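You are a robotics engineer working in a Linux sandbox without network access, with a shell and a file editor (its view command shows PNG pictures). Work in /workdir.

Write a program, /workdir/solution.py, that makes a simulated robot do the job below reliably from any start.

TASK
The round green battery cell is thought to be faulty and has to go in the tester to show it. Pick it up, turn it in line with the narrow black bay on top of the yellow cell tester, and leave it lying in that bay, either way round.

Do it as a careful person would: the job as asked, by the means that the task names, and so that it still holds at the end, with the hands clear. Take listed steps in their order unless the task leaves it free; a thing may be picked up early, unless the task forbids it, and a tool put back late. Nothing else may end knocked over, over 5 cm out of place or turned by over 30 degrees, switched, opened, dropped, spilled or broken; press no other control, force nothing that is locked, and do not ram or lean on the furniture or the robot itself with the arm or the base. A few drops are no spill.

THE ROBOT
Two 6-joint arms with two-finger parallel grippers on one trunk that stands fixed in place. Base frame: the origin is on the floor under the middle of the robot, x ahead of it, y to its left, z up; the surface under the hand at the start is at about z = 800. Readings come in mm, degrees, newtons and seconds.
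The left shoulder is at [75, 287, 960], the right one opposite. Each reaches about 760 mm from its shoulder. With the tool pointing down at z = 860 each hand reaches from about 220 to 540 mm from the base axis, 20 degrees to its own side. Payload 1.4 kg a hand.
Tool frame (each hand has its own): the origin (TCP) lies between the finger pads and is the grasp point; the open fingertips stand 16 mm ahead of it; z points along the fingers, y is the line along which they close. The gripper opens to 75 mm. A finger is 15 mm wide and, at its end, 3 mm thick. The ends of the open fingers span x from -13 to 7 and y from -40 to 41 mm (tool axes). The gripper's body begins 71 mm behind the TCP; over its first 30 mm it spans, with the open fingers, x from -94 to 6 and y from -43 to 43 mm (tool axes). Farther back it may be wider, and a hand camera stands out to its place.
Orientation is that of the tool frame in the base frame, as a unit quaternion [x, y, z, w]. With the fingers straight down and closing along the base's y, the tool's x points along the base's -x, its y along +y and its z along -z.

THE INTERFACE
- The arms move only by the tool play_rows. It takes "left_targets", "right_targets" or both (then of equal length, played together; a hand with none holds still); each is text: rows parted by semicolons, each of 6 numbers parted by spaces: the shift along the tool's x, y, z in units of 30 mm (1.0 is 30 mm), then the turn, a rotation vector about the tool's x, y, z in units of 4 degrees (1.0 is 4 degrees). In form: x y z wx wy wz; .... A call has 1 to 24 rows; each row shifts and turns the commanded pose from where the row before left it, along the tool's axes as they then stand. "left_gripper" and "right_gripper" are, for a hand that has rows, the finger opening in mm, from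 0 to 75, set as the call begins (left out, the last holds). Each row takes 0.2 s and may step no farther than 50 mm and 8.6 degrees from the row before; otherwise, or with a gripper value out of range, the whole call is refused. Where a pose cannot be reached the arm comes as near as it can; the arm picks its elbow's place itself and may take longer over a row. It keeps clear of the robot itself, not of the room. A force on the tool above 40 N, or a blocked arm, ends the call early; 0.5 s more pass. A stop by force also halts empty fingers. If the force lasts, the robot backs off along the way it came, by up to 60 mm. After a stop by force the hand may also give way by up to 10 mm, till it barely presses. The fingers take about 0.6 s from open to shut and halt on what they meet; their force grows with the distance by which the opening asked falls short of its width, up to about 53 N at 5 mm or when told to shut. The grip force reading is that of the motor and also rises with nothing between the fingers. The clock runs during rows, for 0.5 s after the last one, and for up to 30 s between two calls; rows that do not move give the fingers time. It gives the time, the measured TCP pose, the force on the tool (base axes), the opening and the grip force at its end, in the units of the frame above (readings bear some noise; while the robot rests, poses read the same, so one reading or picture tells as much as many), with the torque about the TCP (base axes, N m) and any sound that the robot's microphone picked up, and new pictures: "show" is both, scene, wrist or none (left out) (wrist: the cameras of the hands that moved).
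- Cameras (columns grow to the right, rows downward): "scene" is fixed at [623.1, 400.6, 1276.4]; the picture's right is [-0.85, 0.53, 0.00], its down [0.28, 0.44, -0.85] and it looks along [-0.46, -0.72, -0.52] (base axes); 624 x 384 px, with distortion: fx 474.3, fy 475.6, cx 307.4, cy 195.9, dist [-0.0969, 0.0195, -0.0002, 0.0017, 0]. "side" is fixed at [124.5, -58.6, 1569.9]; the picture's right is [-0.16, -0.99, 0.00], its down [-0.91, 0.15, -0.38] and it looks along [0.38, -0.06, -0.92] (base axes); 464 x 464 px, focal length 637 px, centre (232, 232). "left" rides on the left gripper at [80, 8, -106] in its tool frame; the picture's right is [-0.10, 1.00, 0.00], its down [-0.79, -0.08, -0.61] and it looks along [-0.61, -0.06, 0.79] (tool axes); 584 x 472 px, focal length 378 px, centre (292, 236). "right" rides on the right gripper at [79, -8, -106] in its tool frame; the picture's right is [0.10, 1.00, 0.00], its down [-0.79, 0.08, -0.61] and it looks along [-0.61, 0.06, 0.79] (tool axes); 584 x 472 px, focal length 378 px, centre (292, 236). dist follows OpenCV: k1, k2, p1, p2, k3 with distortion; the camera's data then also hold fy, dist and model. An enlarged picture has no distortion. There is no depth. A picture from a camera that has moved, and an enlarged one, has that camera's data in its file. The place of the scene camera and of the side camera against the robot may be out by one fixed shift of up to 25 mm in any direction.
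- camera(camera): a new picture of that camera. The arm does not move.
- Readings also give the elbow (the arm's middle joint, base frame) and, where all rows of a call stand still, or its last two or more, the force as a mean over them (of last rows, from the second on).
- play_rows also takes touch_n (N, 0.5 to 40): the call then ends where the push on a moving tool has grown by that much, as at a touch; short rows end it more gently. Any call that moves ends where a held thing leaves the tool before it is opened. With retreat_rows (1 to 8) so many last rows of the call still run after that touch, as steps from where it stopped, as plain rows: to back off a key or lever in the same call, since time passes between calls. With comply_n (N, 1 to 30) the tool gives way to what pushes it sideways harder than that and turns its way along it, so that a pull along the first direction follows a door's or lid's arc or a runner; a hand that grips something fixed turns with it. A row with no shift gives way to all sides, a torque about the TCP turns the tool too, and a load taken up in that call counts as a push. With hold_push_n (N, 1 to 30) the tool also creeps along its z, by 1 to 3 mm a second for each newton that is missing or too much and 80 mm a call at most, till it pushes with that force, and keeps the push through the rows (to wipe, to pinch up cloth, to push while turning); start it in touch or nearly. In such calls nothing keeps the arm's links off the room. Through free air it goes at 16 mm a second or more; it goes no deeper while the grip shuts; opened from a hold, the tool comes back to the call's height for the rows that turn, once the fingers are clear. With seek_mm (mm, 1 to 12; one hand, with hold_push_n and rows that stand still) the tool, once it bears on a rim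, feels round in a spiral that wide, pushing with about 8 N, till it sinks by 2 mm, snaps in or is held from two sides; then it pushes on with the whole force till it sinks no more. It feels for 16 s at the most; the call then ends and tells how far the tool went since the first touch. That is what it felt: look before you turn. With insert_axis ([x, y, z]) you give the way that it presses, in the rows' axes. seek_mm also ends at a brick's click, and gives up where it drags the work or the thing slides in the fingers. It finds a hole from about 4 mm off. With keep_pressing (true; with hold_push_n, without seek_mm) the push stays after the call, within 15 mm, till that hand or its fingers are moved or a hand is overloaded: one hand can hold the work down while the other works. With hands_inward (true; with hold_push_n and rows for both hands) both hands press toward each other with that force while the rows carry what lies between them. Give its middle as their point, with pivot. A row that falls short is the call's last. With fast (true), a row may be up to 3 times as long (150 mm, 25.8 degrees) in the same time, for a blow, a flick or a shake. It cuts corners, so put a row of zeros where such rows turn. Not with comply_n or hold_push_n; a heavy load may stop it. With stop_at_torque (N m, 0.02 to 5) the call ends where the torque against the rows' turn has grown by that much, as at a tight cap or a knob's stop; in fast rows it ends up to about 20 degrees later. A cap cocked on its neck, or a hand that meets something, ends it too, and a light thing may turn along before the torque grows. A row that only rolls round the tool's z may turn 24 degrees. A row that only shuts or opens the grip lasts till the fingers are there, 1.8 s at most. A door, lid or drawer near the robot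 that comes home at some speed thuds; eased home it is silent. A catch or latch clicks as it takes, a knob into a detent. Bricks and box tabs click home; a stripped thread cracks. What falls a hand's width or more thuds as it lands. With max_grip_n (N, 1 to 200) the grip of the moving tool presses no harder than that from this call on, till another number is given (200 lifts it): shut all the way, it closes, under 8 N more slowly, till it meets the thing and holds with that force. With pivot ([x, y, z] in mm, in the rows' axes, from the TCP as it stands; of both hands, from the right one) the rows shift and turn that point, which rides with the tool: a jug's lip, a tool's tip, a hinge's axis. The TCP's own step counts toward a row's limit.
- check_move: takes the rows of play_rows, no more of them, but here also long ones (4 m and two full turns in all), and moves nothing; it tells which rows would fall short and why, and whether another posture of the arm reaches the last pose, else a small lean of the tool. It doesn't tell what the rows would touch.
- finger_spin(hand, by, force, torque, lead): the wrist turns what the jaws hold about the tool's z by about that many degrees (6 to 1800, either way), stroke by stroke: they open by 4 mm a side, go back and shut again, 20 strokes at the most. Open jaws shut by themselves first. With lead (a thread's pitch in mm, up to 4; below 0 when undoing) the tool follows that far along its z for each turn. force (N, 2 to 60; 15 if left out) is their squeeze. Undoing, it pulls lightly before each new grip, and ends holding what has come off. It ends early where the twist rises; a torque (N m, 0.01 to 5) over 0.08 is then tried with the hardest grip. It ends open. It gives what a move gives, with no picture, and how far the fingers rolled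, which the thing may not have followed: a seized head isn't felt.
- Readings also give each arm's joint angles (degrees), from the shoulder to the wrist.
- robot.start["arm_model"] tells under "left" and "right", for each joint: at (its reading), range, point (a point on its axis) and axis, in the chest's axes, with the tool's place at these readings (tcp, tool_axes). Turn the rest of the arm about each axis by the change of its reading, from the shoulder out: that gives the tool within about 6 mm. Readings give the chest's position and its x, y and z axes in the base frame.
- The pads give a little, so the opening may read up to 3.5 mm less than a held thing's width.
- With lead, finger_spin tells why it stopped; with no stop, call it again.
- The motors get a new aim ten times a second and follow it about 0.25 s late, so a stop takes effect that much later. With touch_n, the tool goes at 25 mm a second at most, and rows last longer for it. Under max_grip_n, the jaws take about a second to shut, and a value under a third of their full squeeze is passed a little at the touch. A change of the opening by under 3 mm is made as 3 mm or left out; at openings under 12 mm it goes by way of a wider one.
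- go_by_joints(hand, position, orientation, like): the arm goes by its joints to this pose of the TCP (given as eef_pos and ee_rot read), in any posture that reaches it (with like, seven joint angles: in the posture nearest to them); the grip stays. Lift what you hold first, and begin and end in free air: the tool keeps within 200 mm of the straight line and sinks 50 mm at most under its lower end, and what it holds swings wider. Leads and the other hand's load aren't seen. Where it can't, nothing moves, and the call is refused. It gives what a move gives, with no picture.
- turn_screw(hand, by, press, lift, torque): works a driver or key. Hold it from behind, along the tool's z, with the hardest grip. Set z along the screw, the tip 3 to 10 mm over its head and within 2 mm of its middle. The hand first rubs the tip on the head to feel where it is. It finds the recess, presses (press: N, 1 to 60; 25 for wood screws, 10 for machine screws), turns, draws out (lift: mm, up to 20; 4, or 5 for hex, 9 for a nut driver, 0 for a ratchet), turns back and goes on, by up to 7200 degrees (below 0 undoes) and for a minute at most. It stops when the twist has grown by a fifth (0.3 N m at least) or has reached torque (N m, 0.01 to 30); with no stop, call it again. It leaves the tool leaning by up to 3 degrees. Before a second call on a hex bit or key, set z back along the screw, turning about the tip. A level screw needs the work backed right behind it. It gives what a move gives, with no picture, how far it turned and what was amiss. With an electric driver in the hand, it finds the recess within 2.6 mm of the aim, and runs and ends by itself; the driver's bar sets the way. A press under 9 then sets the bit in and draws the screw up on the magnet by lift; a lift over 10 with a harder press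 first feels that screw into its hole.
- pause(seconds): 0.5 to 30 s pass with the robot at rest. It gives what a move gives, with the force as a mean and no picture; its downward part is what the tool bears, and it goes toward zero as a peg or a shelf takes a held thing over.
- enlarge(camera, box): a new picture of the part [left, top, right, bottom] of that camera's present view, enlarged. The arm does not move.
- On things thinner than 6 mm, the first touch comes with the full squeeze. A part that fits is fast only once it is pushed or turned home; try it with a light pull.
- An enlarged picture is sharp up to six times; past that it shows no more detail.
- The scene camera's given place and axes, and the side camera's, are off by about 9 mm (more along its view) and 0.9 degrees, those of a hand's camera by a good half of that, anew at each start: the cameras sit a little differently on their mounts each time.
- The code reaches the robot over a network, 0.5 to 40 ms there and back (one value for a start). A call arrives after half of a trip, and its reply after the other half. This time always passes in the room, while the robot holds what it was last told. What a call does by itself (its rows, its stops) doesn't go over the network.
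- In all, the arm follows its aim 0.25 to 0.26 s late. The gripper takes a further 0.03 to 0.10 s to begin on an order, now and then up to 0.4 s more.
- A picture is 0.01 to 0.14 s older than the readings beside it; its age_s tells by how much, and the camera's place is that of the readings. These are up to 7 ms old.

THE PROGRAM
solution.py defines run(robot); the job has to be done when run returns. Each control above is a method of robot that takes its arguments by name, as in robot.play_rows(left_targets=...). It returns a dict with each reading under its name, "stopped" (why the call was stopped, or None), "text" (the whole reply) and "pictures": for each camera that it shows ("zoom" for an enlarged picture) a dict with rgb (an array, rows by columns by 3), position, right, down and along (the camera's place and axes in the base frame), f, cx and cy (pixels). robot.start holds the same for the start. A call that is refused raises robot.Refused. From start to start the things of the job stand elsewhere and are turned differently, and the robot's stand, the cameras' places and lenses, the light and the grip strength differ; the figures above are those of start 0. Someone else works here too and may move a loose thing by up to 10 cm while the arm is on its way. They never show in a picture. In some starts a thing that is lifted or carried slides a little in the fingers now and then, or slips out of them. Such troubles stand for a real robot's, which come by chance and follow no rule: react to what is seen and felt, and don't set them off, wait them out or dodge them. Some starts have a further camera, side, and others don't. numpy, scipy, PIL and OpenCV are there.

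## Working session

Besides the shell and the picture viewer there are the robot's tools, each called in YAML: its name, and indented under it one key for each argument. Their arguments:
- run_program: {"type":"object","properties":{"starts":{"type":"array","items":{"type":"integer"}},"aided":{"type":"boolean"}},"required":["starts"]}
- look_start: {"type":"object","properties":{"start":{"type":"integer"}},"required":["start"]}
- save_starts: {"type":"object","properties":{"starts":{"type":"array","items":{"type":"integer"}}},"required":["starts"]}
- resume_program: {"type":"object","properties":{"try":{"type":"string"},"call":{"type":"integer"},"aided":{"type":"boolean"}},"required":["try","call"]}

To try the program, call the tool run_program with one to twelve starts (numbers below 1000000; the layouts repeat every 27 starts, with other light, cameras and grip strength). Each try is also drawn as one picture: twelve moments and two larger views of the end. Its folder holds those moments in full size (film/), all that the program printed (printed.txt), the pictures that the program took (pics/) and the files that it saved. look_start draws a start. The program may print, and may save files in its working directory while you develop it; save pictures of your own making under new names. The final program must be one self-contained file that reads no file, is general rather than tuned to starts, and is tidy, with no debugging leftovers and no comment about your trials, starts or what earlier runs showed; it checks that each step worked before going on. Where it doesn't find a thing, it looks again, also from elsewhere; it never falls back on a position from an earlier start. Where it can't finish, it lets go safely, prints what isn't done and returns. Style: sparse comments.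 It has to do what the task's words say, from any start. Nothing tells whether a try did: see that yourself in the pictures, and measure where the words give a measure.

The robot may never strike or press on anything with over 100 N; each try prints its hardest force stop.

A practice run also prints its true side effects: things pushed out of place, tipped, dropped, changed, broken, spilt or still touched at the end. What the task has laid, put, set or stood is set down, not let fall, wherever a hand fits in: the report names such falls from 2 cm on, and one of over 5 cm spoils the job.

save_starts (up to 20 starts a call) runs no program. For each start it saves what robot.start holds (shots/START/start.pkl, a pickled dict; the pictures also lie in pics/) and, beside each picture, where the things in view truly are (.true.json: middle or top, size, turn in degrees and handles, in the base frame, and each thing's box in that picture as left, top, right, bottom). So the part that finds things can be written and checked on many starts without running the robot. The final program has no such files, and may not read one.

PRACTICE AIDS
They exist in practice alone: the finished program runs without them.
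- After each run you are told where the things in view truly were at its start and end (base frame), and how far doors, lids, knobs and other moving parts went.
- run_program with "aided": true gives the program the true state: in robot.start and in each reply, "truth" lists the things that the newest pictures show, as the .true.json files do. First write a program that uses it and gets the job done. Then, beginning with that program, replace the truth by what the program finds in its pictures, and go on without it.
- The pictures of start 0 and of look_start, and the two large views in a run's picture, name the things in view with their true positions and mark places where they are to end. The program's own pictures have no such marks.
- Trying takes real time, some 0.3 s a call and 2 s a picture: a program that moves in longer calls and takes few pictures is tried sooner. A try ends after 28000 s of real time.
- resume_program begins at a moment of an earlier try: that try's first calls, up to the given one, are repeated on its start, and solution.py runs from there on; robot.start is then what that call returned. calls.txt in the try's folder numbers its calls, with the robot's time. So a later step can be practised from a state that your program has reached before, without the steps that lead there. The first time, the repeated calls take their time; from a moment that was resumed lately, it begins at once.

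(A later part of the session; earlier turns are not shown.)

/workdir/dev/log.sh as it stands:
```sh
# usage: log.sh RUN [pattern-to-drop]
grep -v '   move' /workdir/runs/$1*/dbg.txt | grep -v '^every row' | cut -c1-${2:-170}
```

```bash
cd /workdir && python dev/sum.py 023; sh dev/log.sh 023_start113 130 | grep -v "   press \|fingers\|   fits" | sed -n 12,100p
```

```text
start108 Tr(15,0,) Tr(15,0,) > 15,0, dcell 8 picks 8 line 4 slide [0.1 0.2 0.1] Tmin 0.96 tilt 3.8 Cmin 0.71 plus -1.91 end [1.43, 1.52, 5.91] tips 1 presses 2 a move ended early (injected sli
start109 Tr(10,0,) Tl(5,0,) > 5,0, dcell 5 picks 3 line 1 slide [0. 0. 0.] Tmin 0.98 tilt 2.5 Cmin 0.82 plus -0.35 end [2.23, -1.38, 6.23] tips 1 presses 1 a move ended early (injected sli
start110 Tl(10,0,) Tr(10,0,) > 15,0, dcell 24 picks 8 line 7 slide [0.2 0.3 0.2] Tmin 0.96 tilt 2.5 Cmin 0.79 plus 1.2 end [-0.55, 0.31, 6.61] tips 1 presses 2 a move ended early (injected sli
start113 Tr(5,0,) Tr(10,0,) Tr(10,0,) > 10,0, dcell 15 picks 9 line 5 slide [0.3 0.3 0.2] Tmin 0.96 tilt 4.1 Cmin 0.36 plus -2.01 end [1.35, 1.73, 5.87] tips 1 presses 2 a move ended early (injected sli the cell is not where it was
start116 Tl(10,0,) Fl(25,0,) > 10,0, dcell 15 picks 9 line 3 slide [0.5 0.3 0.9] Tmin 0.95 tilt 2.0 Cmin 0.72 plus -1.35 end [0.41, -1.58, 6.97] tips 2 presses 2 a move ended early (injected sli
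start120 Tl(0,0,) Tl(0,0,) > 0,0, dcell 2 picks 8 line 3 slide [0.5 0.7 0.4] Tmin 0.95 tilt 0.9 Cmin 0.66 plus -1.56 end [2.23, 0.26, 6.07] tips 1 presses 2 a move ended early (injected sli
start124 Tr(0,0,) Tr(0,0,) > 0,0, dcell 0 picks 3 line 1 slide [0. 0. 0.] Tmin 0.96 tilt 1.4 Cmin 0.91 plus -0.4 end [0.75, -0.35, 6.48] tips 3 presses 1 a move ended early (injected sli
start132 Tl(0,0,) Tl(0,0,) > 0,0, dcell 8 picks 4 line 1 slide [0. 0. 0.] Tmin 0.96 tilt 2.6 Cmin 0.89 plus -0.13 end [0.46, -2.08, 6.85] tips 2 presses 1 a move ended early (injected sli
cell [365.34 -88.74 809.2 ] [-0.  -3.6  2.2] 0.87 -1.17
miss [1.  0.2 1.3] [-1.2  0.2 -1.1  0.   0.1  0.7]
cell [364.73 -88.22 809.1 ] [-0.1 -3.5  2.3] 0.88 -1.6
miss [ 0.5 -0.9 -0.4] [-0.4 -0.9  0.5  0.1  0.  -0.1]
gripped 12.5 52.3 [ 0.  -0.6  1.6]
INJECT slip [431.  -44.5 871.1] [ 178.   11. -180.]
TROUBLE a move ended early (injected slip)
survey tester [464.3  -49.33 825.74] [ 2.3 -3.5 -0.9] cell [ 486.06 -563.18  809.91] [   0.     0.  -176.9]
plan True right (10, 0, False) [ 486.06 -563.18  809.91] [0.  0.  3.1] [464.18 -25.53 831.91] [ 0.   0.  -0.9]
tester [465.24 -48.48 826.54] [ 2.4 -3.5 -0.8] 0.98 339
tester [463.89 -51.12 826.1 ] [ 2.3 -3.4 -1.2] 0.99 338
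cell [ 477.62 -561.84  810.45] [-0.9 -2.8  5.2] 0.36 0.03
TROUBLE the cell is not where it was
survey tester [463.89 -51.12 826.1 ] [ 2.3 -3.4 -1.2] cell [ 483.46 -561.31  811.2 ] [   0.     0.  -178.3]
plan True right (10, 0, False) [ 483.46 -561.31  811.2 ] [0.  0.  1.7] [463.9  -27.32 833.2 ] [ 0.   0.  -1.2]
tester [467.6  -47.56 829.34] [ 2.7 -4.  -1. ] 0.99 344
tester [465.2  -51.34 825.69] [ 2.3 -3.5 -1.2] 0.99 336
cell [ 477.43 -560.37  808.68] [-1.2 -2.5  8. ] 0.92 -0.4
refined (10, 0, False) [ 477.43 -560.37  808.68] [0. 0. 8.] [465.22 -27.54 830.68] [ 0.   0.  -1.2]
OFFSET [  21.99 -533.08    1.88] [-2.8  1.3  9.1]
OFFSET [  21.99 -533.08    1.88] [-2.8  1.3  9.1]
miss [-10.    1.   87.3] [ -5.4   1.  -87.7   1.1   0.2   5.8]
cell [ 475.36 -556.81  809.68] [-0.6 -3.3  8. ] 0.97 -0.8
miss [-0.1 -4.5 27.8] [ -4.8  -4.5 -27.4   0.6  -0.5  -0.2]
cell [ 474.06 -558.32  808.38] [ 0.2 -3.3  7.8] 0.96 -1.2
miss [-3.8  1.  26.3] [ -0.8   1.  -26.6  -0.3   0.1  -0.3]
cell [ 473.87 -556.42  809.4 ] [ 0.  -3.3  7.8] 0.88 -1.6
miss [ 0.1 -2.5 -1.5] [ 0.1 -2.5  1.5 -0.  -0.4 -0.3]
cell [ 473.68 -556.79  809.11] [ 0.2 -3.1  7.9] 0.91 -2.01
miss [-0.1  0.7  0.5] [-0.   0.7 -0.5 -0.2 -0.1  0.5]
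gripped 12.9 52.1 [ 6.5 -3.9  0.3]
tester [462.03 -52.99 825.41] [ 2.2 -3.3 -1.2] 0.97 271
cell [463.25 -29.04 855.45] [ 2.  -2.5 -1.6] 0.97 -2.01
held [ 0.35 -0.01 11.47] [-180.    -7.5  179.7] 12.9
OFFSET [ 2.41  1.01 29.  ] [-0.2  0.8 -0.4]
tester [461.48 -52.93 825.72] [ 2.1 -3.2 -1.2] 0.97 255
unmoved 0.87
cell [462.82 -30.   847.37] [ 2.4 -3.4 -1.9] 0.87 -2.01
held [ 0.36 -0.02 11.47] [-180.    -7.5  179.7] 12.9
OFFSET [ 2.09 -0.37 20.72] [ 0.3 -0.2 -0.7]
tester [461.   -52.45 825.55] [ 2.  -3.4 -1.1] 0.96 253
cell [461.87 -29.36 847.25] [ 2.2 -3.1 -1.5] 0.9 -2.01
held [ 0.63 -0.05 11.14] [-180.    -7.6  179.7] 12.9
OFFSET [ 1.7  -0.27 20.82] [ 0.2  0.2 -0.5]
tester [460.44 -51.15 826.73] [ 2.1 -3.3 -0.9] 0.97 249
cell [460.25 -28.64 846.92] [ 2.3 -3.3 -1.4] 0.92 -2.01
held [ 0.5  -0.05 11.3 ] [-180.    -7.6  179.7] 12.9
OFFSET [ 0.64 -0.89 19.37] [ 0.2 -0.  -0.6]
tester [460.39 -51.12 826.11] [ 2.  -3.3 -0.8] 0.97 248
cell [459.29 -27.47 847.02] [ 2.  -3.  -0.8] 0.95 -2.01
held [ 0.59 -0.05 11.17] [180.   -7.7 179.7] 12.9
OFFSET [-0.23  0.26 20.1 ] [-0.   0.3  0.1]
   pressed [ 0.7 -0.4  0.4] lead [ -0.7  -0.3 -13.7] F [1.8 1.8 5.5]
tester [460.47 -52.8  826.21] [ 2.1 -3.3 -1. ] 0.99 235
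OFFSET [ 0.13  0.36 10.66] [ 0.6 -0.5  0. ]
OFFSET [ 0.13  0.36 10.66] [ 0.6 -0.5  0. ]
tester [461.48 -53.53 826.49] [ 2.1 -3.4 -0.5] 0.99 298
tips [-0.5  0.7  0.9]
   pressed [0.2 3.5 1.8] lead [ -1.1  -3.4 -29.3] F [ 2.5  2.3 10.8]
tips after [-1.   3.9  0.6]
tester [462.02 -53.46 827.45] [ 2.3 -3.4 -0.5] 1.0 303
cell [463.2  -27.89 834.4 ] [ 3.3 -4.1 -0.6] 0.93 -2.01
OFFSET [1.35 1.73 5.87] [ 1.  -0.7 -0. ]
```

```bash
cd /workdir && cp -r src src_v3 2>/dev/null; wc -l src/*.py && cat dev/build.sh && cat dev/inject.py && cat src/a_head.py src/b0_dbg.py
```

```text
  125 src/a_head.py
    9 src/b0_dbg.py
  344 src/b_vision.py
  226 src/c_arm.py
  483 src/d_job.py
 1187 total
cd /workdir
if [ "$1" = final ]; then cat src/a_head.py src/b_vision.py src/c_arm.py src/d_job.py | grep -v '#DBG' > solution.py; else cat src/a_head.py src/b0_dbg.py src/b_vision.py src/c_arm.py src/d_job.py $1 > solution.py; fi


_run = run
def run(robot):
    rng = np.random.default_rng(int(np.asarray(robot.start["pictures"]["scene"]["rgb"]).sum()))
    mode = MODES[rng.integers(len(MODES))]
    state = dict(done=False, job=None, calls=0)
    init = Job.__init__
    def new_init(self, robot):
        init(self, robot); state["job"] = self
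        if mode == "noside":
            self.fixed = ["scene"]; self.views = [self.views[list(robot.start["pictures"]).index("scene")]] + self.views[-2:] if False else [View(robot.start["pictures"]["scene"])] + self.views[-2:]
        if mode == "blind":
            self.fixed = []; self.views = []
    Job.__init__ = new_init
    def offset():
        a = rng.uniform(0, 360); return turn(z=a) @ (rng.uniform(30, 100), 0, 0)
    def once(name, after, action):
        method = getattr(Job, name)
        def wrapped(self, *a):
            if not after and not state["done"]: state["done"] = True; action(self)
            out = method(self, *a)
            if after and not state["done"]: state["done"] = True; action(self)
            return out
        setattr(Job, name, wrapped)
    def move_cell(job):
        o = offset(); job.cell = shifted(job.cell, o) @ frame(rotation=turn(z=rng.uniform(-40, 40))); dbg("INJECT cell", o.round())
        if job.route: job.route = job.route._replace(start=job.lying(job.cell, job.arm))
    def move_tester(job):
        o = offset(); job.tester = shifted(job.tester, o) @ frame(rotation=turn(z=rng.uniform(-25, 25))); dbg("INJECT tester", o.round())
    if mode == "cell0": once("survey", True, move_cell)
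    if mode == "cell1": once("visit_cell", True, move_cell)
    if mode == "tester0": once("survey", True, move_tester)
    if mode == "tester1": once("pick", True, move_tester)
    if mode.startswith("slip"):
        play = Arm.play
        when = {"slip0": "lift", "slip1": "carry", "slip2": "carry", "slip3": "line"}[mode]
        part = rng.uniform(0.6, 1.0) if mode == "slip2" else rng.uniform(0.2, 0.7)
        def new_play(self, commands, **options):
            job = state["job"]
            if not state["done"] and job.held is not None and not options:
                far = apart(self.command, commands[-1]) > 50
                if (when == "lift") or (when == "carry" and far) or (when == "line" and TAG[0] == "line"):
                    state["done"] = True
                    play(self, commands[:max(1, int(part * len(commands)))])
                    dbg("INJECT slip", ps(self.pose))
                    self.grip(20); self.grip(0)
                    self.expect(self.pose)
                    raise Trouble("a move ended early (injected slip)")
            play(self, commands, **options)
        Arm.play = new_play
    print("MODE", mode)
    _run(robot)
"""Pick up the green cell and lay it in the bay of the yellow tester.

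Lengths are in mm, angles in degrees, poses are 4x4 matrices. The arms' readings are
too coarse for the bay, so the last millimetres are steered by the hand's camera.
"""
import collections
import copy
import itertools

import cv2
import numpy as np
from numpy.linalg import inv, norm
from scipy.ndimage import gaussian_filter1d, map_coordinates
from scipy.spatial.transform import Rotation

TABLE = 800.0
HANDS = ("left", "right")

# Tester frame: origin in the middle of the yellow top, x along the bay.
# Parts are (low corner, high corner, edge radius).
TESTER_HEIGHT = 22.0
BODY = ((-45, -47.5, -22), (45, 47.5, 0), 6.3)
BLACK_PARTS = [
    ((-35.87, -29.8, 0.14), (7.79, -10.17, 0.15), 0.0),  # display
    ((-34.05, 12.09, 0), (30.04, 15.07, 4.94), 1.45),  # rails
    ((-34.05, 33.13, 0), (30.04, 36.11, 4.94), 1.45),
    ((-34.05, 15.0, 0), (-30.9, 33.2, 12), 1.45),  # end walls
    ((27.0, 15.0, 0), (30.04, 33.2, 12), 1.45),
]
FITTINGS = [
    ((-32, 19, 0), (-22, 29, 14.4), 0.0),  # spring contact
    ((24.5, 19, 0), (27, 29, 12), 0.0),  # fixed contact
    ((19, -28, 0), (35, -12, 5), 0.0),  # button
]
BAY = np.array([0.0, 24.1, 0.0])

# Cell frame: origin in the middle, x along the axis.
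CELL_RADIUS = 7.1
CELL_HALF = 25.0
NUB = 1.3
FACE_RADIUS = 6.3
CELL_GRID = np.array(list(itertools.product(range(-22, 23, 4), (-4, 0, 4), [3.0])))
CELL_BOX = np.array(list(itertools.product((-CELL_HALF, CELL_HALF), *[(-CELL_RADIUS, CELL_RADIUS)] * 2)))

# Outline of a finger in the tool frame; y counts outward from its inner face.
FINGER = np.array([[6.7, 17.0, -34.7], [6.5, 7.6, -11.95], [6.5, 2.96, 14.6],
                   [6.4, 0.07, 14.96], [-5.96, 0.03, 14.83], [-30.5, 0.7, -14.35]])
FINGER_ROOT = np.array([[7, 33, -71], [7, 3, -71], [-78, 3, -71]])
TIP_CORNER = np.array([6.4, 0.0, 15.0])  # lowest when the tool leans
DOWN = np.diag([-1.0, 1.0, -1.0])

WIDE, STRADDLE, LOOSE = 75.0, 27.0, 22.0  # finger openings
BITE = 3.5  # how far the fingertips reach below the cell's axis
CARRY, HOVER, ENTRY = 29.0, 24.0, 20.5  # heights of the cell's axis over the tester


class Trouble(Exception):
    """A step did not work."""


# Geometry

def frame(position=(0, 0, 0), rotation=np.eye(3)):
    pose = np.eye(4)
    pose[:3, :3], pose[:3, 3] = rotation, position
    return pose


def turn(x=0.0, y=0.0, z=0.0):
    return Rotation.from_rotvec([x, y, z], degrees=True).as_matrix()


def turn_vector(rotation):
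    return Rotation.from_matrix(rotation).as_rotvec(degrees=True)


def apply(pose, points):
    return np.asarray(points, float) @ pose[:3, :3].T + pose[:3, 3]


def unit(vectors):
    return vectors / (norm(vectors, axis=-1, keepdims=True) + 1e-12)


def nudged(pose, step):
    return pose @ frame(step[:3], turn(*step[3:]))


def step_between(a, b):
    change = inv(a) @ b
    return np.r_[change[:3, 3], turn_vector(change[:3, :3])]


def shifted(pose, shift):
    return frame(pose[:3, 3] + shift, pose[:3, :3])


def raised(pose, height):
    return shifted(pose, (0, 0, height))


def backed(tool, distance):
    return nudged(tool, (0, 0, -distance, 0, 0, 0))


def level(pose, twist=0):
    return frame(pose[:3, 3], turn(z=bearing(pose[:3, 0]) + twist))


def at_height(pose, height):
    return raised(pose, height - pose[2, 3])


def wrap(angle):
    return (angle + 180) % 360 - 180


def bearing(vector):
    return np.degrees(np.arctan2(vector[1], vector[0]))


def apart(a, b):
    return norm(a[:2, 3] - b[:2, 3])


import pickle  #DBG
np.set_printoptions(suppress=True, linewidth=200)  #DBG
LOG, SHOTS, TAG, LINES = [], [], [""], []  #DBG
def dbg(*a, level=1):  #DBG
    LINES.append(" ".join(str(x) for x in a))  #DBG
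def dump():  #DBG
    open("dbg.txt", "w").write("\n".join(LINES) + "\n")  #DBG
    pickle.dump((LOG, SHOTS), open("log.pkl", "wb"))  #DBG
def ps(T): return f"{T[:3, 3].round(2)} {Rotation.from_matrix(T[:3, :3]).as_euler('xyz', degrees=True).round(1)}"  #DBG
```

```bash
cd /workdir && cat src/b_vision.py
```

```text
# Vision

Fit = collections.namedtuple("Fit", "pose share count")  # share and count of the outline's points that fit


def blur(image, width):
    return cv2.blur(image.astype(np.float32), (width, width))


class View:
    """A picture and its camera; `hidden` marks the pixels that the gripper covers."""

    def __init__(self, picture, pose=None, floor=TABLE):
        self.rgb, self.floor = np.asarray(picture["rgb"], np.float32), floor
        axes = np.array([picture["right"], picture["down"], picture["along"]]).T
        given = frame(picture["position"], Rotation.from_matrix(axes).as_matrix())
        self.pose = given if pose is None else pose
        self.focal = np.array([picture["f"], picture.get("fy", picture["f"])])
        self.centre = np.array([picture["cx"], picture["cy"]])
        self.dist = picture.get("dist")
        self.hidden = np.zeros(self.rgb.shape[:2], np.uint8)
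        red, green, blue = cv2.split(self.rgb)
        self.bright = self.rgb.max(axis=2)
        # Blur mixes light, not grey values, so edges are sought in fields nearer to light.
        self.yellow = 255 * (self.rgb / 255) ** 1.6 @ np.float32([0.5, 0.5, -1])
        # Green counts against the green near by, so that the cell keeps its edges in the hand's shadow.
        excess, near = (green / 255) ** 2.2 - (red / 255) ** 2.2, int(self.focal[0] / 10)
        self.green = np.maximum(100 * excess / (blur(blur(np.maximum(excess, 0), near), near) + 0.01), -30)
        self.is_yellow = (green - 2 * blue > 12 - 0.1 * red) & (green > 0.62 * red) & (green < 1.1 * red)
        self.is_green = (green > 1.3 * red + 5) & (green > 1.08 * blue + 2)
        self.is_black = (green < 125) & (np.minimum(red, blue) > 0.93 * green - 2)
        self.amid_green = blur((green > 1.2 * red + 3) & (green > 1.04 * blue), 15) > 0.999

    def project(self, points):
        local = apply(inv(self.pose), points)
        xy = local[..., :2] / np.maximum(local[..., 2:], 1.0)
        if self.dist is not None:
            r2 = np.minimum((xy ** 2).sum(axis=-1, keepdims=True), 1.5)
            xy = xy * (1 + self.dist[0] * r2 + self.dist[1] * r2 ** 2)
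        return xy * self.focal + self.centre

    def shows(self, pixels, border=0):
        size = np.array(self.hidden.shape[::-1])
        inside = ((pixels >= border) & (pixels < size - border)).all(axis=-1)
        index = np.clip(pixels, 0, size - 1).astype(int)
        return inside & (self.hidden[index[..., 1], index[..., 0]] == 0)

    def pick_out(self, image, points):
        pixels = self.project(points)
        u, v = pixels[self.shows(pixels)].astype(int).T
        return image[v, u]

    def hide(self, points):
        hull = cv2.convexHull(np.clip(self.project(points), -2e4, 2e4).astype(np.int32))
        cv2.fillConvexPoly(self.hidden, hull, 1)

    def hide_gripper(self, tool, opening):
        rim = np.array(list(itertools.product((-1, 1), repeat=3))) * (1.0, 0.7, 1.0)
        for side in (-1, 1):
            for part in (FINGER[1:], np.vstack([FINGER[[0, 1, 4, 5]], FINGER_ROOT])):
                corners = (part + (0, opening / 2, 0)) * (1, side, 1)
                self.hide(apply(tool, (corners[:, None] + rim).reshape(-1, 3)))
        self.hide(apply(tool, list(itertools.product((-94, 8), (-70, 70), (-66, -95)))))

    def from_above(self, mask, corner, size, height, cell):
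        """The mask as a map of the level plane at that height, and where the map is seen."""
        x, y = (corner[i] + cell * np.arange(int(size[i] / cell)) for i in (0, 1))
        pixels = self.project(np.stack(np.broadcast_arrays(x[None], y[:, None], height), axis=-1))
        seen = self.shows(pixels)
        where = np.clip(pixels - 0.5, -9, 9999).astype(np.float32)
        return cv2.remap(mask.astype(np.float32), where, None, cv2.INTER_LINEAR) * seen, seen


def blobs(view, mask, height):
    """Points on the level plane at that height, for each patch of the mask."""
    corner, cell = np.array([60.0, -650.0]), 2.0
    plan = view.from_above(mask, corner, (840, 1300), height, cell)[0] > 0.4
    plan = cv2.morphologyEx(plan.astype(np.uint8), cv2.MORPH_CLOSE, np.ones((3, 3), np.uint8))
    count, labels, stats, _ = cv2.connectedComponentsWithStats(plan)
    return [np.argwhere(labels == k)[:, ::-1] * cell + corner
            for k in range(1, count) if stats[k, cv2.CC_STAT_AREA] >= 40]


def spot_cells(view, support=0.0):
    """Rough (score, pose) of each green patch that is shaped like a cell lying that far over the table."""
    found, height = [], view.floor + support + CELL_RADIUS
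    for points in blobs(view, view.is_green, height):
        middle = points.mean(axis=0)
        sight = np.r_[middle, height] - view.pose[:3, 3]
        smear = sight[:2] / sight[2] * CELL_RADIUS / 2
        spread, axes = np.linalg.eigh(np.cov(points.T) - np.outer(smear, smear))
        width, length = np.sqrt(12 * np.maximum(spread, 1))
        filled = 4 * len(points) / (12 * np.sqrt(np.linalg.det(np.cov(points.T))) + 1)
        misfit = np.array([np.log(length / 49) / 0.25, np.log(width / 14) / 0.4, max(0, 0.95 - filled) / 0.15])
        score = np.exp(-misfit @ misfit / 2)
        if score > 0.05:
            found.append((score, frame((*middle, height), turn(z=bearing(axes[:, 1])))))
    return found


def tester_pattern(yaw, cell):
    """The tester from above: positive where it is yellow, negative where it is not."""
    steps = np.arange(-76, 76.1, cell)
    x, y = np.moveaxis(np.stack(np.meshgrid(steps, steps), axis=-1) @ turn(z=yaw)[:2, :2], -1, 0)
    pattern = np.where((abs(x) < 53) & (abs(y) < 55.5), -0.7, 0.0)
    for (low, high, _), weight in [(BODY, 1.0)] + [(part, -2.5) for part in BLACK_PARTS + FITTINGS]:
        pattern[(x > low[0]) & (x < high[0]) & (y > low[1]) & (y < high[1])] = weight
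    return (pattern / abs(pattern).sum()).astype(np.float32)


def spot_testers(view, heights=(0,)):
    """Rough (score, pose) of each yellow patch that is patterned like the tester."""
    cell, found = 2.0, []
    patterns = {yaw: tester_pattern(yaw, cell) for yaw in range(-180, 180, 6)}
    top = view.floor + TESTER_HEIGHT
    for points in blobs(view, view.is_yellow, top):
        if len(points) * cell ** 2 < 1500:
            continue
        matches = []
        for height in top + np.array(heights, float):
            eye = view.pose[:3, 3]
            middle = eye[:2] + (points.mean(axis=0) - eye[:2]) * (eye[2] - height) / (eye[2] - top)
            plan, seen = view.from_above(view.is_yellow, middle - 116, (234, 234), height, cell)
            for yaw, pattern in patterns.items():
                scores = cv2.matchTemplate((2 * plan - seen).astype(np.float32), pattern, cv2.TM_CCORR)
                _, score, _, at = cv2.minMaxLoc(scores)
                matches.append((score, frame((*(middle - 40 + cell * np.array(at)), height), turn(z=yaw))))
        found.append(max(matches, key=lambda match: match[0]))
    return [match for match in found if match[0] > 0.25]


def strongest(sightings):
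    """The sighting that most others agree with, moved to their middle; None if there is none."""
    if not sightings:
        return None
    groups = [[(score, other) for score, other in sightings if apart(pose, other) < 60] for _, pose in sightings]
    group = max(groups, key=lambda members: sum(score for score, _ in members))
    middle = np.average([pose[:3, 3] for _, pose in group], axis=0, weights=[score ** 3 for score, _ in group])
    return frame(middle, max(group, key=lambda member: member[0])[1][:3, :3])


def clutter(views, spot, size):
    """How far the table round a spot departs from one colour, in the view where it is plainest."""
    steps, rates = np.linspace(-size, size, 25), [1.0]
    for view in views:
        pixels = view.project(list(itertools.product(spot[0, 3] + steps, spot[1, 3] + steps, [view.floor])))
        if view.shows(pixels).all():
            colours = view.rgb[pixels[:, 1].astype(int), pixels[:, 0].astype(int)]
            usual = np.median(colours, axis=0)
            rates.append(np.percentile(norm(colours - usual, axis=1), 99) / (norm(usual) + 1))
    return min(rates)


def sight_normals(points, tangents, outward, eye):
    normals = unit(np.cross(tangents, points - eye))
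    return normals * np.sign((normals * outward).sum(axis=-1, keepdims=True))


def grazing_normals(offset, radius):
    """Both normals of a circle at which lines from a point at this offset touch it."""
    ratio = min(radius / norm(offset), 0.999)
    x, y = unit(offset)
    return [ratio * np.array([x, y]) + side * np.sqrt(1 - ratio ** 2) * np.array([-y, x]) for side in (-1, 1)]


def box_outline(part, eye):
    low, high, radius = np.add(part[0], part[2]), np.subtract(part[1], part[2]), part[2]
    points, normals = [np.zeros((0, 3))], [np.zeros((0, 3))]
    for axis, *signs in itertools.product(range(3), (-1, 1), (-1, 1)):
        across = [i for i in range(3) if i != axis]
        if high[axis] - low[axis] < 4 or (radius > 0 and axis < 2 and signs[1] < 0):
            continue
        corner = np.where(np.array(signs) > 0, high[across], low[across])
        for normal in grazing_normals(eye[across] - corner, radius):
            if (normal * signs).min() >= 0:
                line = np.zeros((2, int((high[axis] - low[axis]) / 1.5), 3))
                line[0, :, axis] = low[axis] + np.linspace(0.06, 0.94, line.shape[1]) * (high - low)[axis]
                line[0][:, across], line[1][:, across] = corner + radius * normal, normal
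                points.append(line[0])
                normals.append(line[1])
    return np.vstack(points), np.vstack(normals)


def in_line_with(part, points, eye, margin):
    rays = points - eye + 1e-9
    near, far = (np.subtract(part[0], margin) - eye) / rays, (np.add(part[1], margin) - eye) / rays
    return np.minimum(near, far).max(axis=1) < np.maximum(near, far).min(axis=1)


def tester_outline(eye):
    points, normals = [], []
    for part in [BODY] + BLACK_PARTS:
        edge, outward = box_outline(part, eye)
        free = np.ones(len(edge), bool)
        for other in BLACK_PARTS + FITTINGS:
            if other is not part:
                free &= ~in_line_with(other, edge, eye, 0.8)
        points.append(edge[free])
        normals.append(outward[free] * (1 if part is BODY else -1))
    return np.vstack(points), np.vstack(normals)


def cell_outline(eye, plus, with_face):
    """Border of the green sleeve, with or without its flat end; `plus` (1 or -1) tells where the metal cap is."""
    ends = {end: end * (CELL_HALF - (NUB if end == plus else 0)) for end in (-1, 1)}
    along = np.linspace(ends[-1] + 2, ends[1] - 2, 24)
    points, normals = [], []
    for normal in grazing_normals(eye[1:], CELL_RADIUS):
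        points.append(np.c_[along, np.tile(CELL_RADIUS * normal, (len(along), 1))])
        normals.append(np.tile(np.r_[0, normal], (len(along), 1)))
    for end, x in ends.items():
        facing = (eye[0] - x) * end > 0
        behind = facing and with_face and end != plus
        angles = np.radians(bearing(eye[1:]) + 180 * behind + np.linspace(-55, 55, 14))
        radial = np.c_[0 * angles, np.cos(angles), np.sin(angles)]
        rim = (x, 0, 0) + radial * (FACE_RADIUS if facing and not behind else CELL_RADIUS - 0.3)
        points.append(rim)
        normals.append(sight_normals(rim, np.cross((1, 0, 0), radial), (end, 0, 0), eye))
    return np.vstack(points), np.vstack(normals)


def finger_outline(eye, opening):
    points, normals = [], []
    for side in (-1, 1):
        corners = (FINGER + (0, opening / 2, 0)) * (1, side, 1)
        for a, b, count, inward in ((0, 1, 10, (0, -side, 0)), (1, 2, 10, (0, -side, 0)), (2, 3, 2, (0, 0, -1)),
                                    (3, 4, 5, (0, side, 0)), (4, 5, 14, (0, side, 0))):
            line = corners[a] + np.linspace(0, 1, count + 4)[2:-2, None] * (corners[b] - corners[a])
            points.append(line)
            normals.append(sight_normals(line, corners[b] - corners[a], inward, eye))
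    return np.vstack(points), np.vstack(normals)


def find_edges(view, field, foreign, outline, pose, reach):
    """For each outline point in sight: how far (pixels) off it the field falls, and how a step moves it.

    Falls that begin on a pixel marked in `foreign` belong to something else.
    """
    to_camera = inv(view.pose) @ pose
    points, normals = outline(inv(to_camera)[:3, 3])
    local, pixels = apply(to_camera, points), view.project(apply(pose, points))
    across = unit((normals @ to_camera[:3, :3].T)[:, :2])
    depth = np.maximum(local[:, 2:], 1.0)
    pull = np.c_[across, -(across * local[:, :2] / depth).sum(axis=1)] * view.focal[0] / depth @ to_camera[:3, :3]
    slope = np.c_[pull, np.radians(np.cross(points, pull))]

    offsets = np.arange(-reach - 3, reach + 3.01, 0.25)
    where = pixels[:, None] + offsets[:, None] * across[:, None]
    profile = map_coordinates(field, [where[..., 1] - 0.5, where[..., 0] - 0.5], order=1, mode="nearest")
    fall = -4 * gaussian_filter1d(profile, 3, order=1, axis=1)
    fall[~view.shows(where)] = 0
    inside = where - 2.5 * across[:, None] - 0.5
    own = ~map_coordinates(foreign, [inside[..., 1], inside[..., 0]], order=0, mode="nearest")
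    rows = np.arange(len(points))
    top = 12 + (own * fall * (1 - 0.3 * abs(offsets) / reach))[:, 12:-12].argmax(axis=1)
    top += np.stack([fall[rows, top + k] for k in (-1, 0, 1)]).argmax(axis=0) - 1
    before, peak, after = (fall[rows, top + k] for k in (-1, 0, 1))
    miss = offsets[top] + np.clip(0.125 * (before - after) / (before - 2 * peak + after - 1e-9), -0.2, 0.2)
    seen = view.shows(pixels + 2 * across, 2) & view.shows(pixels - 2 * across, 2)
    sharp = own[rows, top] & (peak > 5) & (peak >= np.maximum(before, after))
    view.debug = (pixels[seen], (pixels + miss[:, None] * across)[seen & sharp])  #DBG
    return miss[seen], slope[seen], sharp[seen]


def fit_outline(view, field, foreign, outline, guess, spread, reaches):
    """Refine a pose until the outline lies on the edges of a field."""
    pose, stiffness = guess, 1 / np.square(spread)
    for reach in reaches:
        miss, slope, sharp = find_edges(view, field, foreign, outline, pose, reach)
        step, drift = np.zeros(6), step_between(guess, pose)
        for scale in reach * np.array([1, 0.5, 0.3, 0.2, 0.2]):
            weight = sharp / (scale ** 2 + (miss - slope @ step) ** 2)
            step = np.linalg.solve(slope.T * weight @ slope + np.diag(stiffness),
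                                   slope.T @ (weight * miss) - stiffness * drift)
        pose = nudged(pose, step)
    fits = sharp & (abs(miss - slope @ step) < 0.4 * reach)
    return Fit(pose, fits.sum() / max(len(fits), 1), fits.sum())


def best(fits):
    return max(fits, key=lambda fit: fit.share)


def fit_fingers(view, tool, opening):
    """Where the tool truly is in a hand's picture."""
    to_camera = inv(view.pose) @ tool
    points, normals = finger_outline(inv(to_camera)[:3, 3], opening)
    across = unit((normals @ to_camera[:3, :3].T)[:, :2])
    span = np.arange(-15, 15.1)
    shifts = np.array(list(itertools.product(span, span, span[::2]))) @ view.pose[:3, :3].T
    u, v = np.moveaxis(view.project(apply(tool, points) + shifts[:, None]).astype(int), -1, 0)
    rise_v, rise_u = np.gradient(cv2.GaussianBlur(view.bright, (0, 0), 2))
    at = v.clip(0, rise_v.shape[0] - 1), u.clip(0, rise_v.shape[1] - 1)
    scores = np.clip(-rise_u[at] * across[:, 0] - rise_v[at] * across[:, 1], -3, 8).mean(axis=1)
    return fit_outline(view, view.bright, view.is_green, lambda eye: finger_outline(eye, opening),
                       shifted(tool, shifts[scores.argmax()]), (3, 3, 3, 0.3, 0.3, 0.3), (5, 3, 2))


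def fit_tester(view, guesses):
    """The first good fit from these guesses, or else the best."""
    view, fits = copy.copy(view), []
    view.hidden = view.hidden | cv2.dilate(view.is_green.astype(np.uint8), np.ones((7, 7)))
    for guess in guesses:
        fit = fit_outline(view, view.yellow, view.is_green, tester_outline, guess, (10, 10, 10, 4, 4, 5),
                          (14, 10, 7, 4, 2.5, 2))
        fits.append(fit._replace(share=fit.share * (fit.count > 60)))
        if fit.share > 0.8 and fit.count > 100:
            break
    return best(fits)


def tester_guesses(view, expected):
    """Where the tester should be, then where its colour is, also for a camera that tilts unread."""
    yield expected
    for tilt in ((0, 0), (0, -7), (0, 7), (-7, 0), (7, 0)):
        tilted = copy.copy(view)
        tilted.pose = frame(view.pose[:3, 3], turn(*tilt) @ view.pose[:3, :3])
        for _, pose in spot_testers(tilted, range(-40, 41, 10)):
            yield view.pose @ inv(tilted.pose) @ pose


def fit_cell(view, guesses, plus, with_face, spread, reaches):
    """The first good fit, or else the best, from these guesses and search widths."""
    fits, foreign = [], view.is_black | (view.amid_green & with_face)
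    for reach, guess in itertools.product(reaches, guesses):
        fit = fit_outline(view, view.green, foreign, lambda eye: cell_outline(eye, plus, with_face), guess, spread,
                          np.geomspace(reach, 3.2, 5))
        sleeve = view.pick_out(view.is_green, apply(fit.pose, CELL_GRID))
        fits.append(fit._replace(share=fit.share * (fit.count > 15 and sleeve.sum() > 0.2 * len(sleeve))))
        if fits[-1].share > 0.9 and fit.count > 20:
            break
    return best(fits)


def cap_likeness(view, fit, plus):
    """How well the outline and the colour of the nearer end bear out a cap at that end."""
    end = np.sign(apply(inv(fit.pose), view.pose[:3, 3])[0])
    ring = [turn(x=angle) @ (end * (CELL_HALF - NUB * (end == plus)), 4, 0) for angle in range(0, 360, 15)]
    red, green, _ = cv2.split(view.rgb)
    tint = (green - red) / (green + red + 10)
    greenish = view.pick_out(tint, apply(fit.pose, ring)) > np.median(tint) + 0.07
    return fit.share - 0.4 * (greenish == (end == plus)).sum() / len(ring)
```

```bash
cd /workdir && cat src/c_arm.py
```

```text
# Arms

REAL_JOINTS = [0, 1, 3, 4, 5, 6]
SLACK = np.array([0.12, 0.42, 0.25, 0.05, 0.25, 0.25])  # how far friction lets each joint trail


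class Arm:
    """One arm: its kinematics, its commanded pose, its last readings and its camera."""

    def __init__(self, robot, side):
        self.robot, self.side = robot, side
        start, model = robot.start, robot.start["arm_model"][side]
        chest = frame(start["chest position"], np.array(start["chest axes"]).T)
        self.rest = np.array(model["at"], float)[REAL_JOINTS]
        self.limits = np.array(model["range"], float)[REAL_JOINTS]
        self.pivots = apply(chest, np.array(model["point"])[REAL_JOINTS])
        self.axes = unit(np.array(model["axis"])[REAL_JOINTS] @ chest[:3, :3].T)
        self.rest_pose = chest @ frame(model["tcp"], Rotation.from_matrix(np.array(model["tool_axes"]).T).as_matrix())
        self.read(start)
        self.expect(self.pose)
        self.shoulder = self.pivots[0]
        self.outward = np.sign(self.shoulder[1])
        self.floor = TABLE  # the table's height as this arm reads it
        self.mount, self.mount_fit = inv(self.pose) @ View(start["pictures"][side]).pose, 0.55
        self.calibrate(start["pictures"][side])

    def expect(self, command):
        self.command, self.slack, self.sag = command, np.zeros(6), np.zeros(6)

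    def read(self, reply):
        side = self.side
        self.pose = frame(reply[side + "_eef_pos"], Rotation.from_quat(reply[side + "_ee_rot"]).as_matrix())
        self.joints = self.solve(self.pose, np.array(reply[side + "_joint angles"], float)[REAL_JOINTS])[0]
        self.opening = reply[side + "_opening"]
        self.force = np.array(reply[side + "_contact_force"], float)
        self.reply = reply  #DBG

    def forward(self, joints):
        """The tool's pose, and its change per degree of each joint."""
        pose, axes, pivots = np.eye(4), [], []
        rotations = Rotation.from_rotvec(self.axes * (joints - self.rest)[:, None], degrees=True).as_matrix()
        for axis, pivot, rotation in zip(self.axes, self.pivots, rotations):
            axes.append(pose[:3, :3] @ axis)
            pivots.append(apply(pose, pivot))
            pose = pose @ frame(pivot - rotation @ pivot, rotation)
        pose = pose @ self.rest_pose
        return pose, np.c_[np.radians(np.cross(axes, pose[:3, 3] - pivots)), axes].T

    def solve(self, pose, joints=None):
        """Joint angles for a pose, and their room to the joints' limits (below 0 if out of reach)."""
        if joints is None:
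            joints = self.seed(pose)
        weights = np.array([1, 1, 1, 4, 4, 4.0])
        for _ in range(30):
            now, slope = self.forward(joints)
            miss = np.r_[pose[:3, 3] - now[:3, 3], turn_vector(pose[:3, :3] @ now[:3, :3].T)] * weights
            if norm(miss) < 0.02:
                room = np.minimum(joints - self.limits[:, 0], self.limits[:, 1] - joints)
                return joints, (room * (1, 1, 0.25, 1, 1, 1)).min()
            slope = slope * weights[:, None]
            step = np.linalg.solve(slope.T @ slope + 0.01 * np.eye(6), slope.T @ miss)
            joints = np.clip(joints + step * min(1, 25 / abs(step).max()), *self.limits.T)
        return joints, -norm(miss)

    def seed(self, pose):
        def swing(p):
            return bearing(p[:3, 3] - self.shoulder)

        def roll(p):
            return wrap(bearing(p[:3, 1]) - 90 - swing(p))

        joints = self.rest.copy()
        joints[0] += wrap(swing(pose) - swing(self.rest_pose)) * np.sign(self.axes[0, 2])
        joints[5] += (roll(pose) - roll(self.rest_pose)) * np.sign(self.axes[5, 2])
        return np.clip(joints, *self.limits.T)

    def room(self, *poses):
        return min(self.solve(pose)[1] for pose in poses)

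    def reachable(self, pose, pivot):
        """The pose, turned about a point as little as the arm needs to get there."""
        across = unit(np.cross(pivot - self.shoulder, (0, 0, 1)))
        for lean, twist in sorted(itertools.product(range(-32, 33, 4), (0, -15, 15)), key=norm):
            rotation = turn(*(lean * across + (0, 0, twist)))
            turned = frame(pivot - rotation @ pivot, rotation) @ pose
            if self.room(turned) > 1:
                return turned
        raise Trouble("a pose is out of the arm's reach")

    def rows(self, commands):
        poses = [self.command] + commands
        rows = [step_between(a, b) / (30, 30, 30, 4, 4, 4) for a, b in zip(poses, poses[1:])]
        return {self.side + "_targets": "; ".join(" ".join(f"{value:.5f}" for value in row) for row in rows)}

    def is_clear(self, *poses):
        """Whether the arm can go through these poses without meeting the robot itself."""
        commands, joints = [], self.joints
        for pose in poses:
            goal = self.solve(pose)[0]
            commands += [self.forward((joints + goal) / 2)[0], pose]
            joints = goal
        text = self.robot.check_move(**self.rows(commands))["text"]
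        dbg(text[:200])  #DBG
        return "short" not in text

    def play(self, commands, **options):
        for first in range(0, len(commands), 24):
            reply = self.robot.play_rows(**self.rows(commands[first:first + 24]), **options)
            self.read(reply)
            self.command = commands[first:first + 24][-1]
            LOG.append((self.side, self.command, {k: v for k, v in reply.items() if k != "pictures"}))  #DBG
            if reply["stopped"] or "out of reach" in reply["text"]:
                dbg("STOP", reply["stopped"], [l for l in reply["text"].split("\n") if not l.startswith(("left_", "right_", "chest", "time_s"))])  #DBG
                self.expect(self.pose)
                raise Trouble(f"a move ended early ({reply['stopped'] or 'out of reach'})")

    def move(self, target, stride=30.0):
        """Go straight to a pose, leading each joint by what it trails."""
        before = self.joints
        goal, room = self.solve(target, before if norm(step_between(self.pose, target)[3:]) < 30 else None)
        if room < -3:
            raise Trouble("a pose is out of the arm's reach")
        # The wrist joints jerk on tiny turns, so the arm joints stand in for them.
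        tiny = np.where(abs(goal - before)[3:] < 0.6, (goal - before)[3:], 0)
        slope = self.forward(goal)[1]
        goal = goal + np.r_[np.linalg.solve(slope[:3, :3], slope[:3, 3:] @ tiny), -tiny]
        shift = target[:3, 3] - self.pose[:3, 3]
        count = int(max(norm(shift) / stride, abs(goal - before)[3:].sum() / 6, abs(goal - before)[0] / 5)) + 1
        joints, slack, commands = before, self.slack, []
        for part in np.arange(1, count + 1) / count:
            between = before + part * (goal - before)
            pose = frame(self.pose[:3, 3] + part * shift, self.forward(between)[0][:3, :3])
            joints, last = self.solve(pose, between)[0], joints
            slack = np.where(abs(joints - last) > 0.05, np.sign(joints - last) * SLACK, slack)
            lead = np.clip(joints + self.sag + slack, self.limits[:, 0] + 0.5, self.limits[:, 1] - 0.5)
            commands += steps_to(commands[-1] if commands else self.command, self.forward(lead)[0])
        self.play(commands + commands[-1:])
        went = self.joints - before
        lag = lead - self.joints
        self.slack = np.where(abs(went) > 0.2, slack, np.clip(lag - self.sag, -SLACK, SLACK))
        self.sag = np.clip(lag - self.slack, -1.5, 1.5)
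        dbg("   move", count, "err", (self.pose[:3, 3] - target[:3, 3]).round(1), step_between(target, self.pose)[3:].round(1), "need", (goal - before).round(2), "went", went.round(2), "lag", (lead - self.joints).round(2), "F", self.force, level=2)  #DBG

    def settle(self, target, tolerance=0.6, stride=30.0):
        for _ in range(7):
            self.move(target, stride)
            miss = step_between(self.pose, target)
            if norm(miss[:3]) < tolerance and norm(miss[3:]) < 1 + tolerance / 2:
                break

    def rise(self, height):
        goal = raised(self.pose, height)
        self.settle(self.reachable(goal, goal[:3, 3]), 3.5, 10)

    def press(self, target, force):
        """Go down to a pose, or till the tool stalls and bears that force; then ease off."""
        sag, idle = self.sag, np.clip(self.force[2], 0, 8)
        self.move(at_height(target, max(target[2, 3], self.pose[2, 3] - 12)), 3)
        for _ in range(25):
            dbg("   press", (self.pose[:3, 3] - target[:3, 3]).round(1), "lead", (self.command[:3, 3] - self.pose[:3, 3]).round(1), "F", self.force)  #DBG
            height = self.pose[2, 3]
            if height < target[2, 3] + 0.5:
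                break
            self.play([raised(self.command, -depth) for depth in (2, 4, 4)])
            if self.force[2] > idle + force + 4 * max(height - self.pose[2, 3] - 1, 0):
                break
        dbg("   pressed", (self.pose[:3, 3] - target[:3, 3]).round(1), "lead", (self.command[:3, 3] - self.pose[:3, 3]).round(1), "F", self.force)  #DBG
        self.sag = sag
        self.move(self.pose)
        self.sag = sag

    def grip(self, opening):
        self.play([self.command] * 5, **{self.side + "_gripper": float(opening)})

    def withdraw(self, height=130.0):
        """Lift the fingers clear and draw them back to that height; inward too where the reach ends."""
        inward = unit((self.shoulder - self.pose[:3, 3]) * (1, 1, 0))
        for stage, way in ((60.0, np.array([0, 0, 1.0])), (height, -self.pose[:3, 2])):
            rise = self.floor + stage - self.pose[2, 3]
            poses = (shifted(self.pose, way * rise / max(way[2], 0.5) + pull * inward) for pull in range(0, 151, 10))
            pose = next((pose for pose in poses if self.room(pose) > 1), None)
            if rise > 10 and pose is not None:
                self.settle(pose, 6, 20)

    def park(self):
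        self.withdraw()
        position = [self.shoulder[0] + 200, self.shoulder[1] + 30 * self.outward, TABLE + 170]
        self.read(self.robot.go_by_joints(hand=self.side, position=[float(value) for value in position],
                                          orientation=Rotation.from_matrix(DOWN).as_quat().tolist()))
        self.expect(frame(position, DOWN))

    def calibrate(self, picture):
        """Learn from the open fingers in its picture how the camera sits on the hand."""
        if self.opening > 60 and self.mount_fit < 0.9:
            camera = self.pose @ self.mount
            fit = fit_fingers(View(picture, camera), self.pose, self.opening)
            dbg("fingers", self.side, step_between(self.pose, fit.pose).round(2), round(fit.share, 2))  #DBG
            if fit.share > self.mount_fit:
                self.mount, self.mount_fit = inv(fit.pose) @ camera, fit.share

    def view(self, picture):
        view = View(picture, self.pose @ self.mount, self.floor)
        view.hide_gripper(self.pose, self.opening)
        SHOTS.append(dict(picture=picture, tool=self.pose, mount=self.mount, opening=self.opening, tag=TAG[0]))  #DBG
        return view

    def look(self):
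        picture = self.robot.camera(camera=self.side)["pictures"][self.side]
        self.calibrate(picture)
        return self.view(picture)

    def zoom(self, view, points):
        """An enlarged picture of the part of the view that holds these points."""
        size, pixels = np.array(view.rgb.shape[1::-1]), view.project(points)
        half = size / 2 * np.clip(((np.ptp(pixels, axis=0) + 16) / size).max(), 0.25, 1)
        middle = np.clip((pixels.min(axis=0) + pixels.max(axis=0)) / 2, half, size - half)
        box = [int(round(value)) for value in (*(middle - half), *(middle + half))]
        return self.view(self.robot.enlarge(camera=self.side, box=box)["pictures"]["zoom"])


def steps_to(start, end, stride=45.0):
    step = step_between(start, end)
    count = int(max(norm(step[:3]) / stride, norm(step[3:]) / 8)) + 1
    return [nudged(start, step * k / count) for k in range(1, count + 1)]
```

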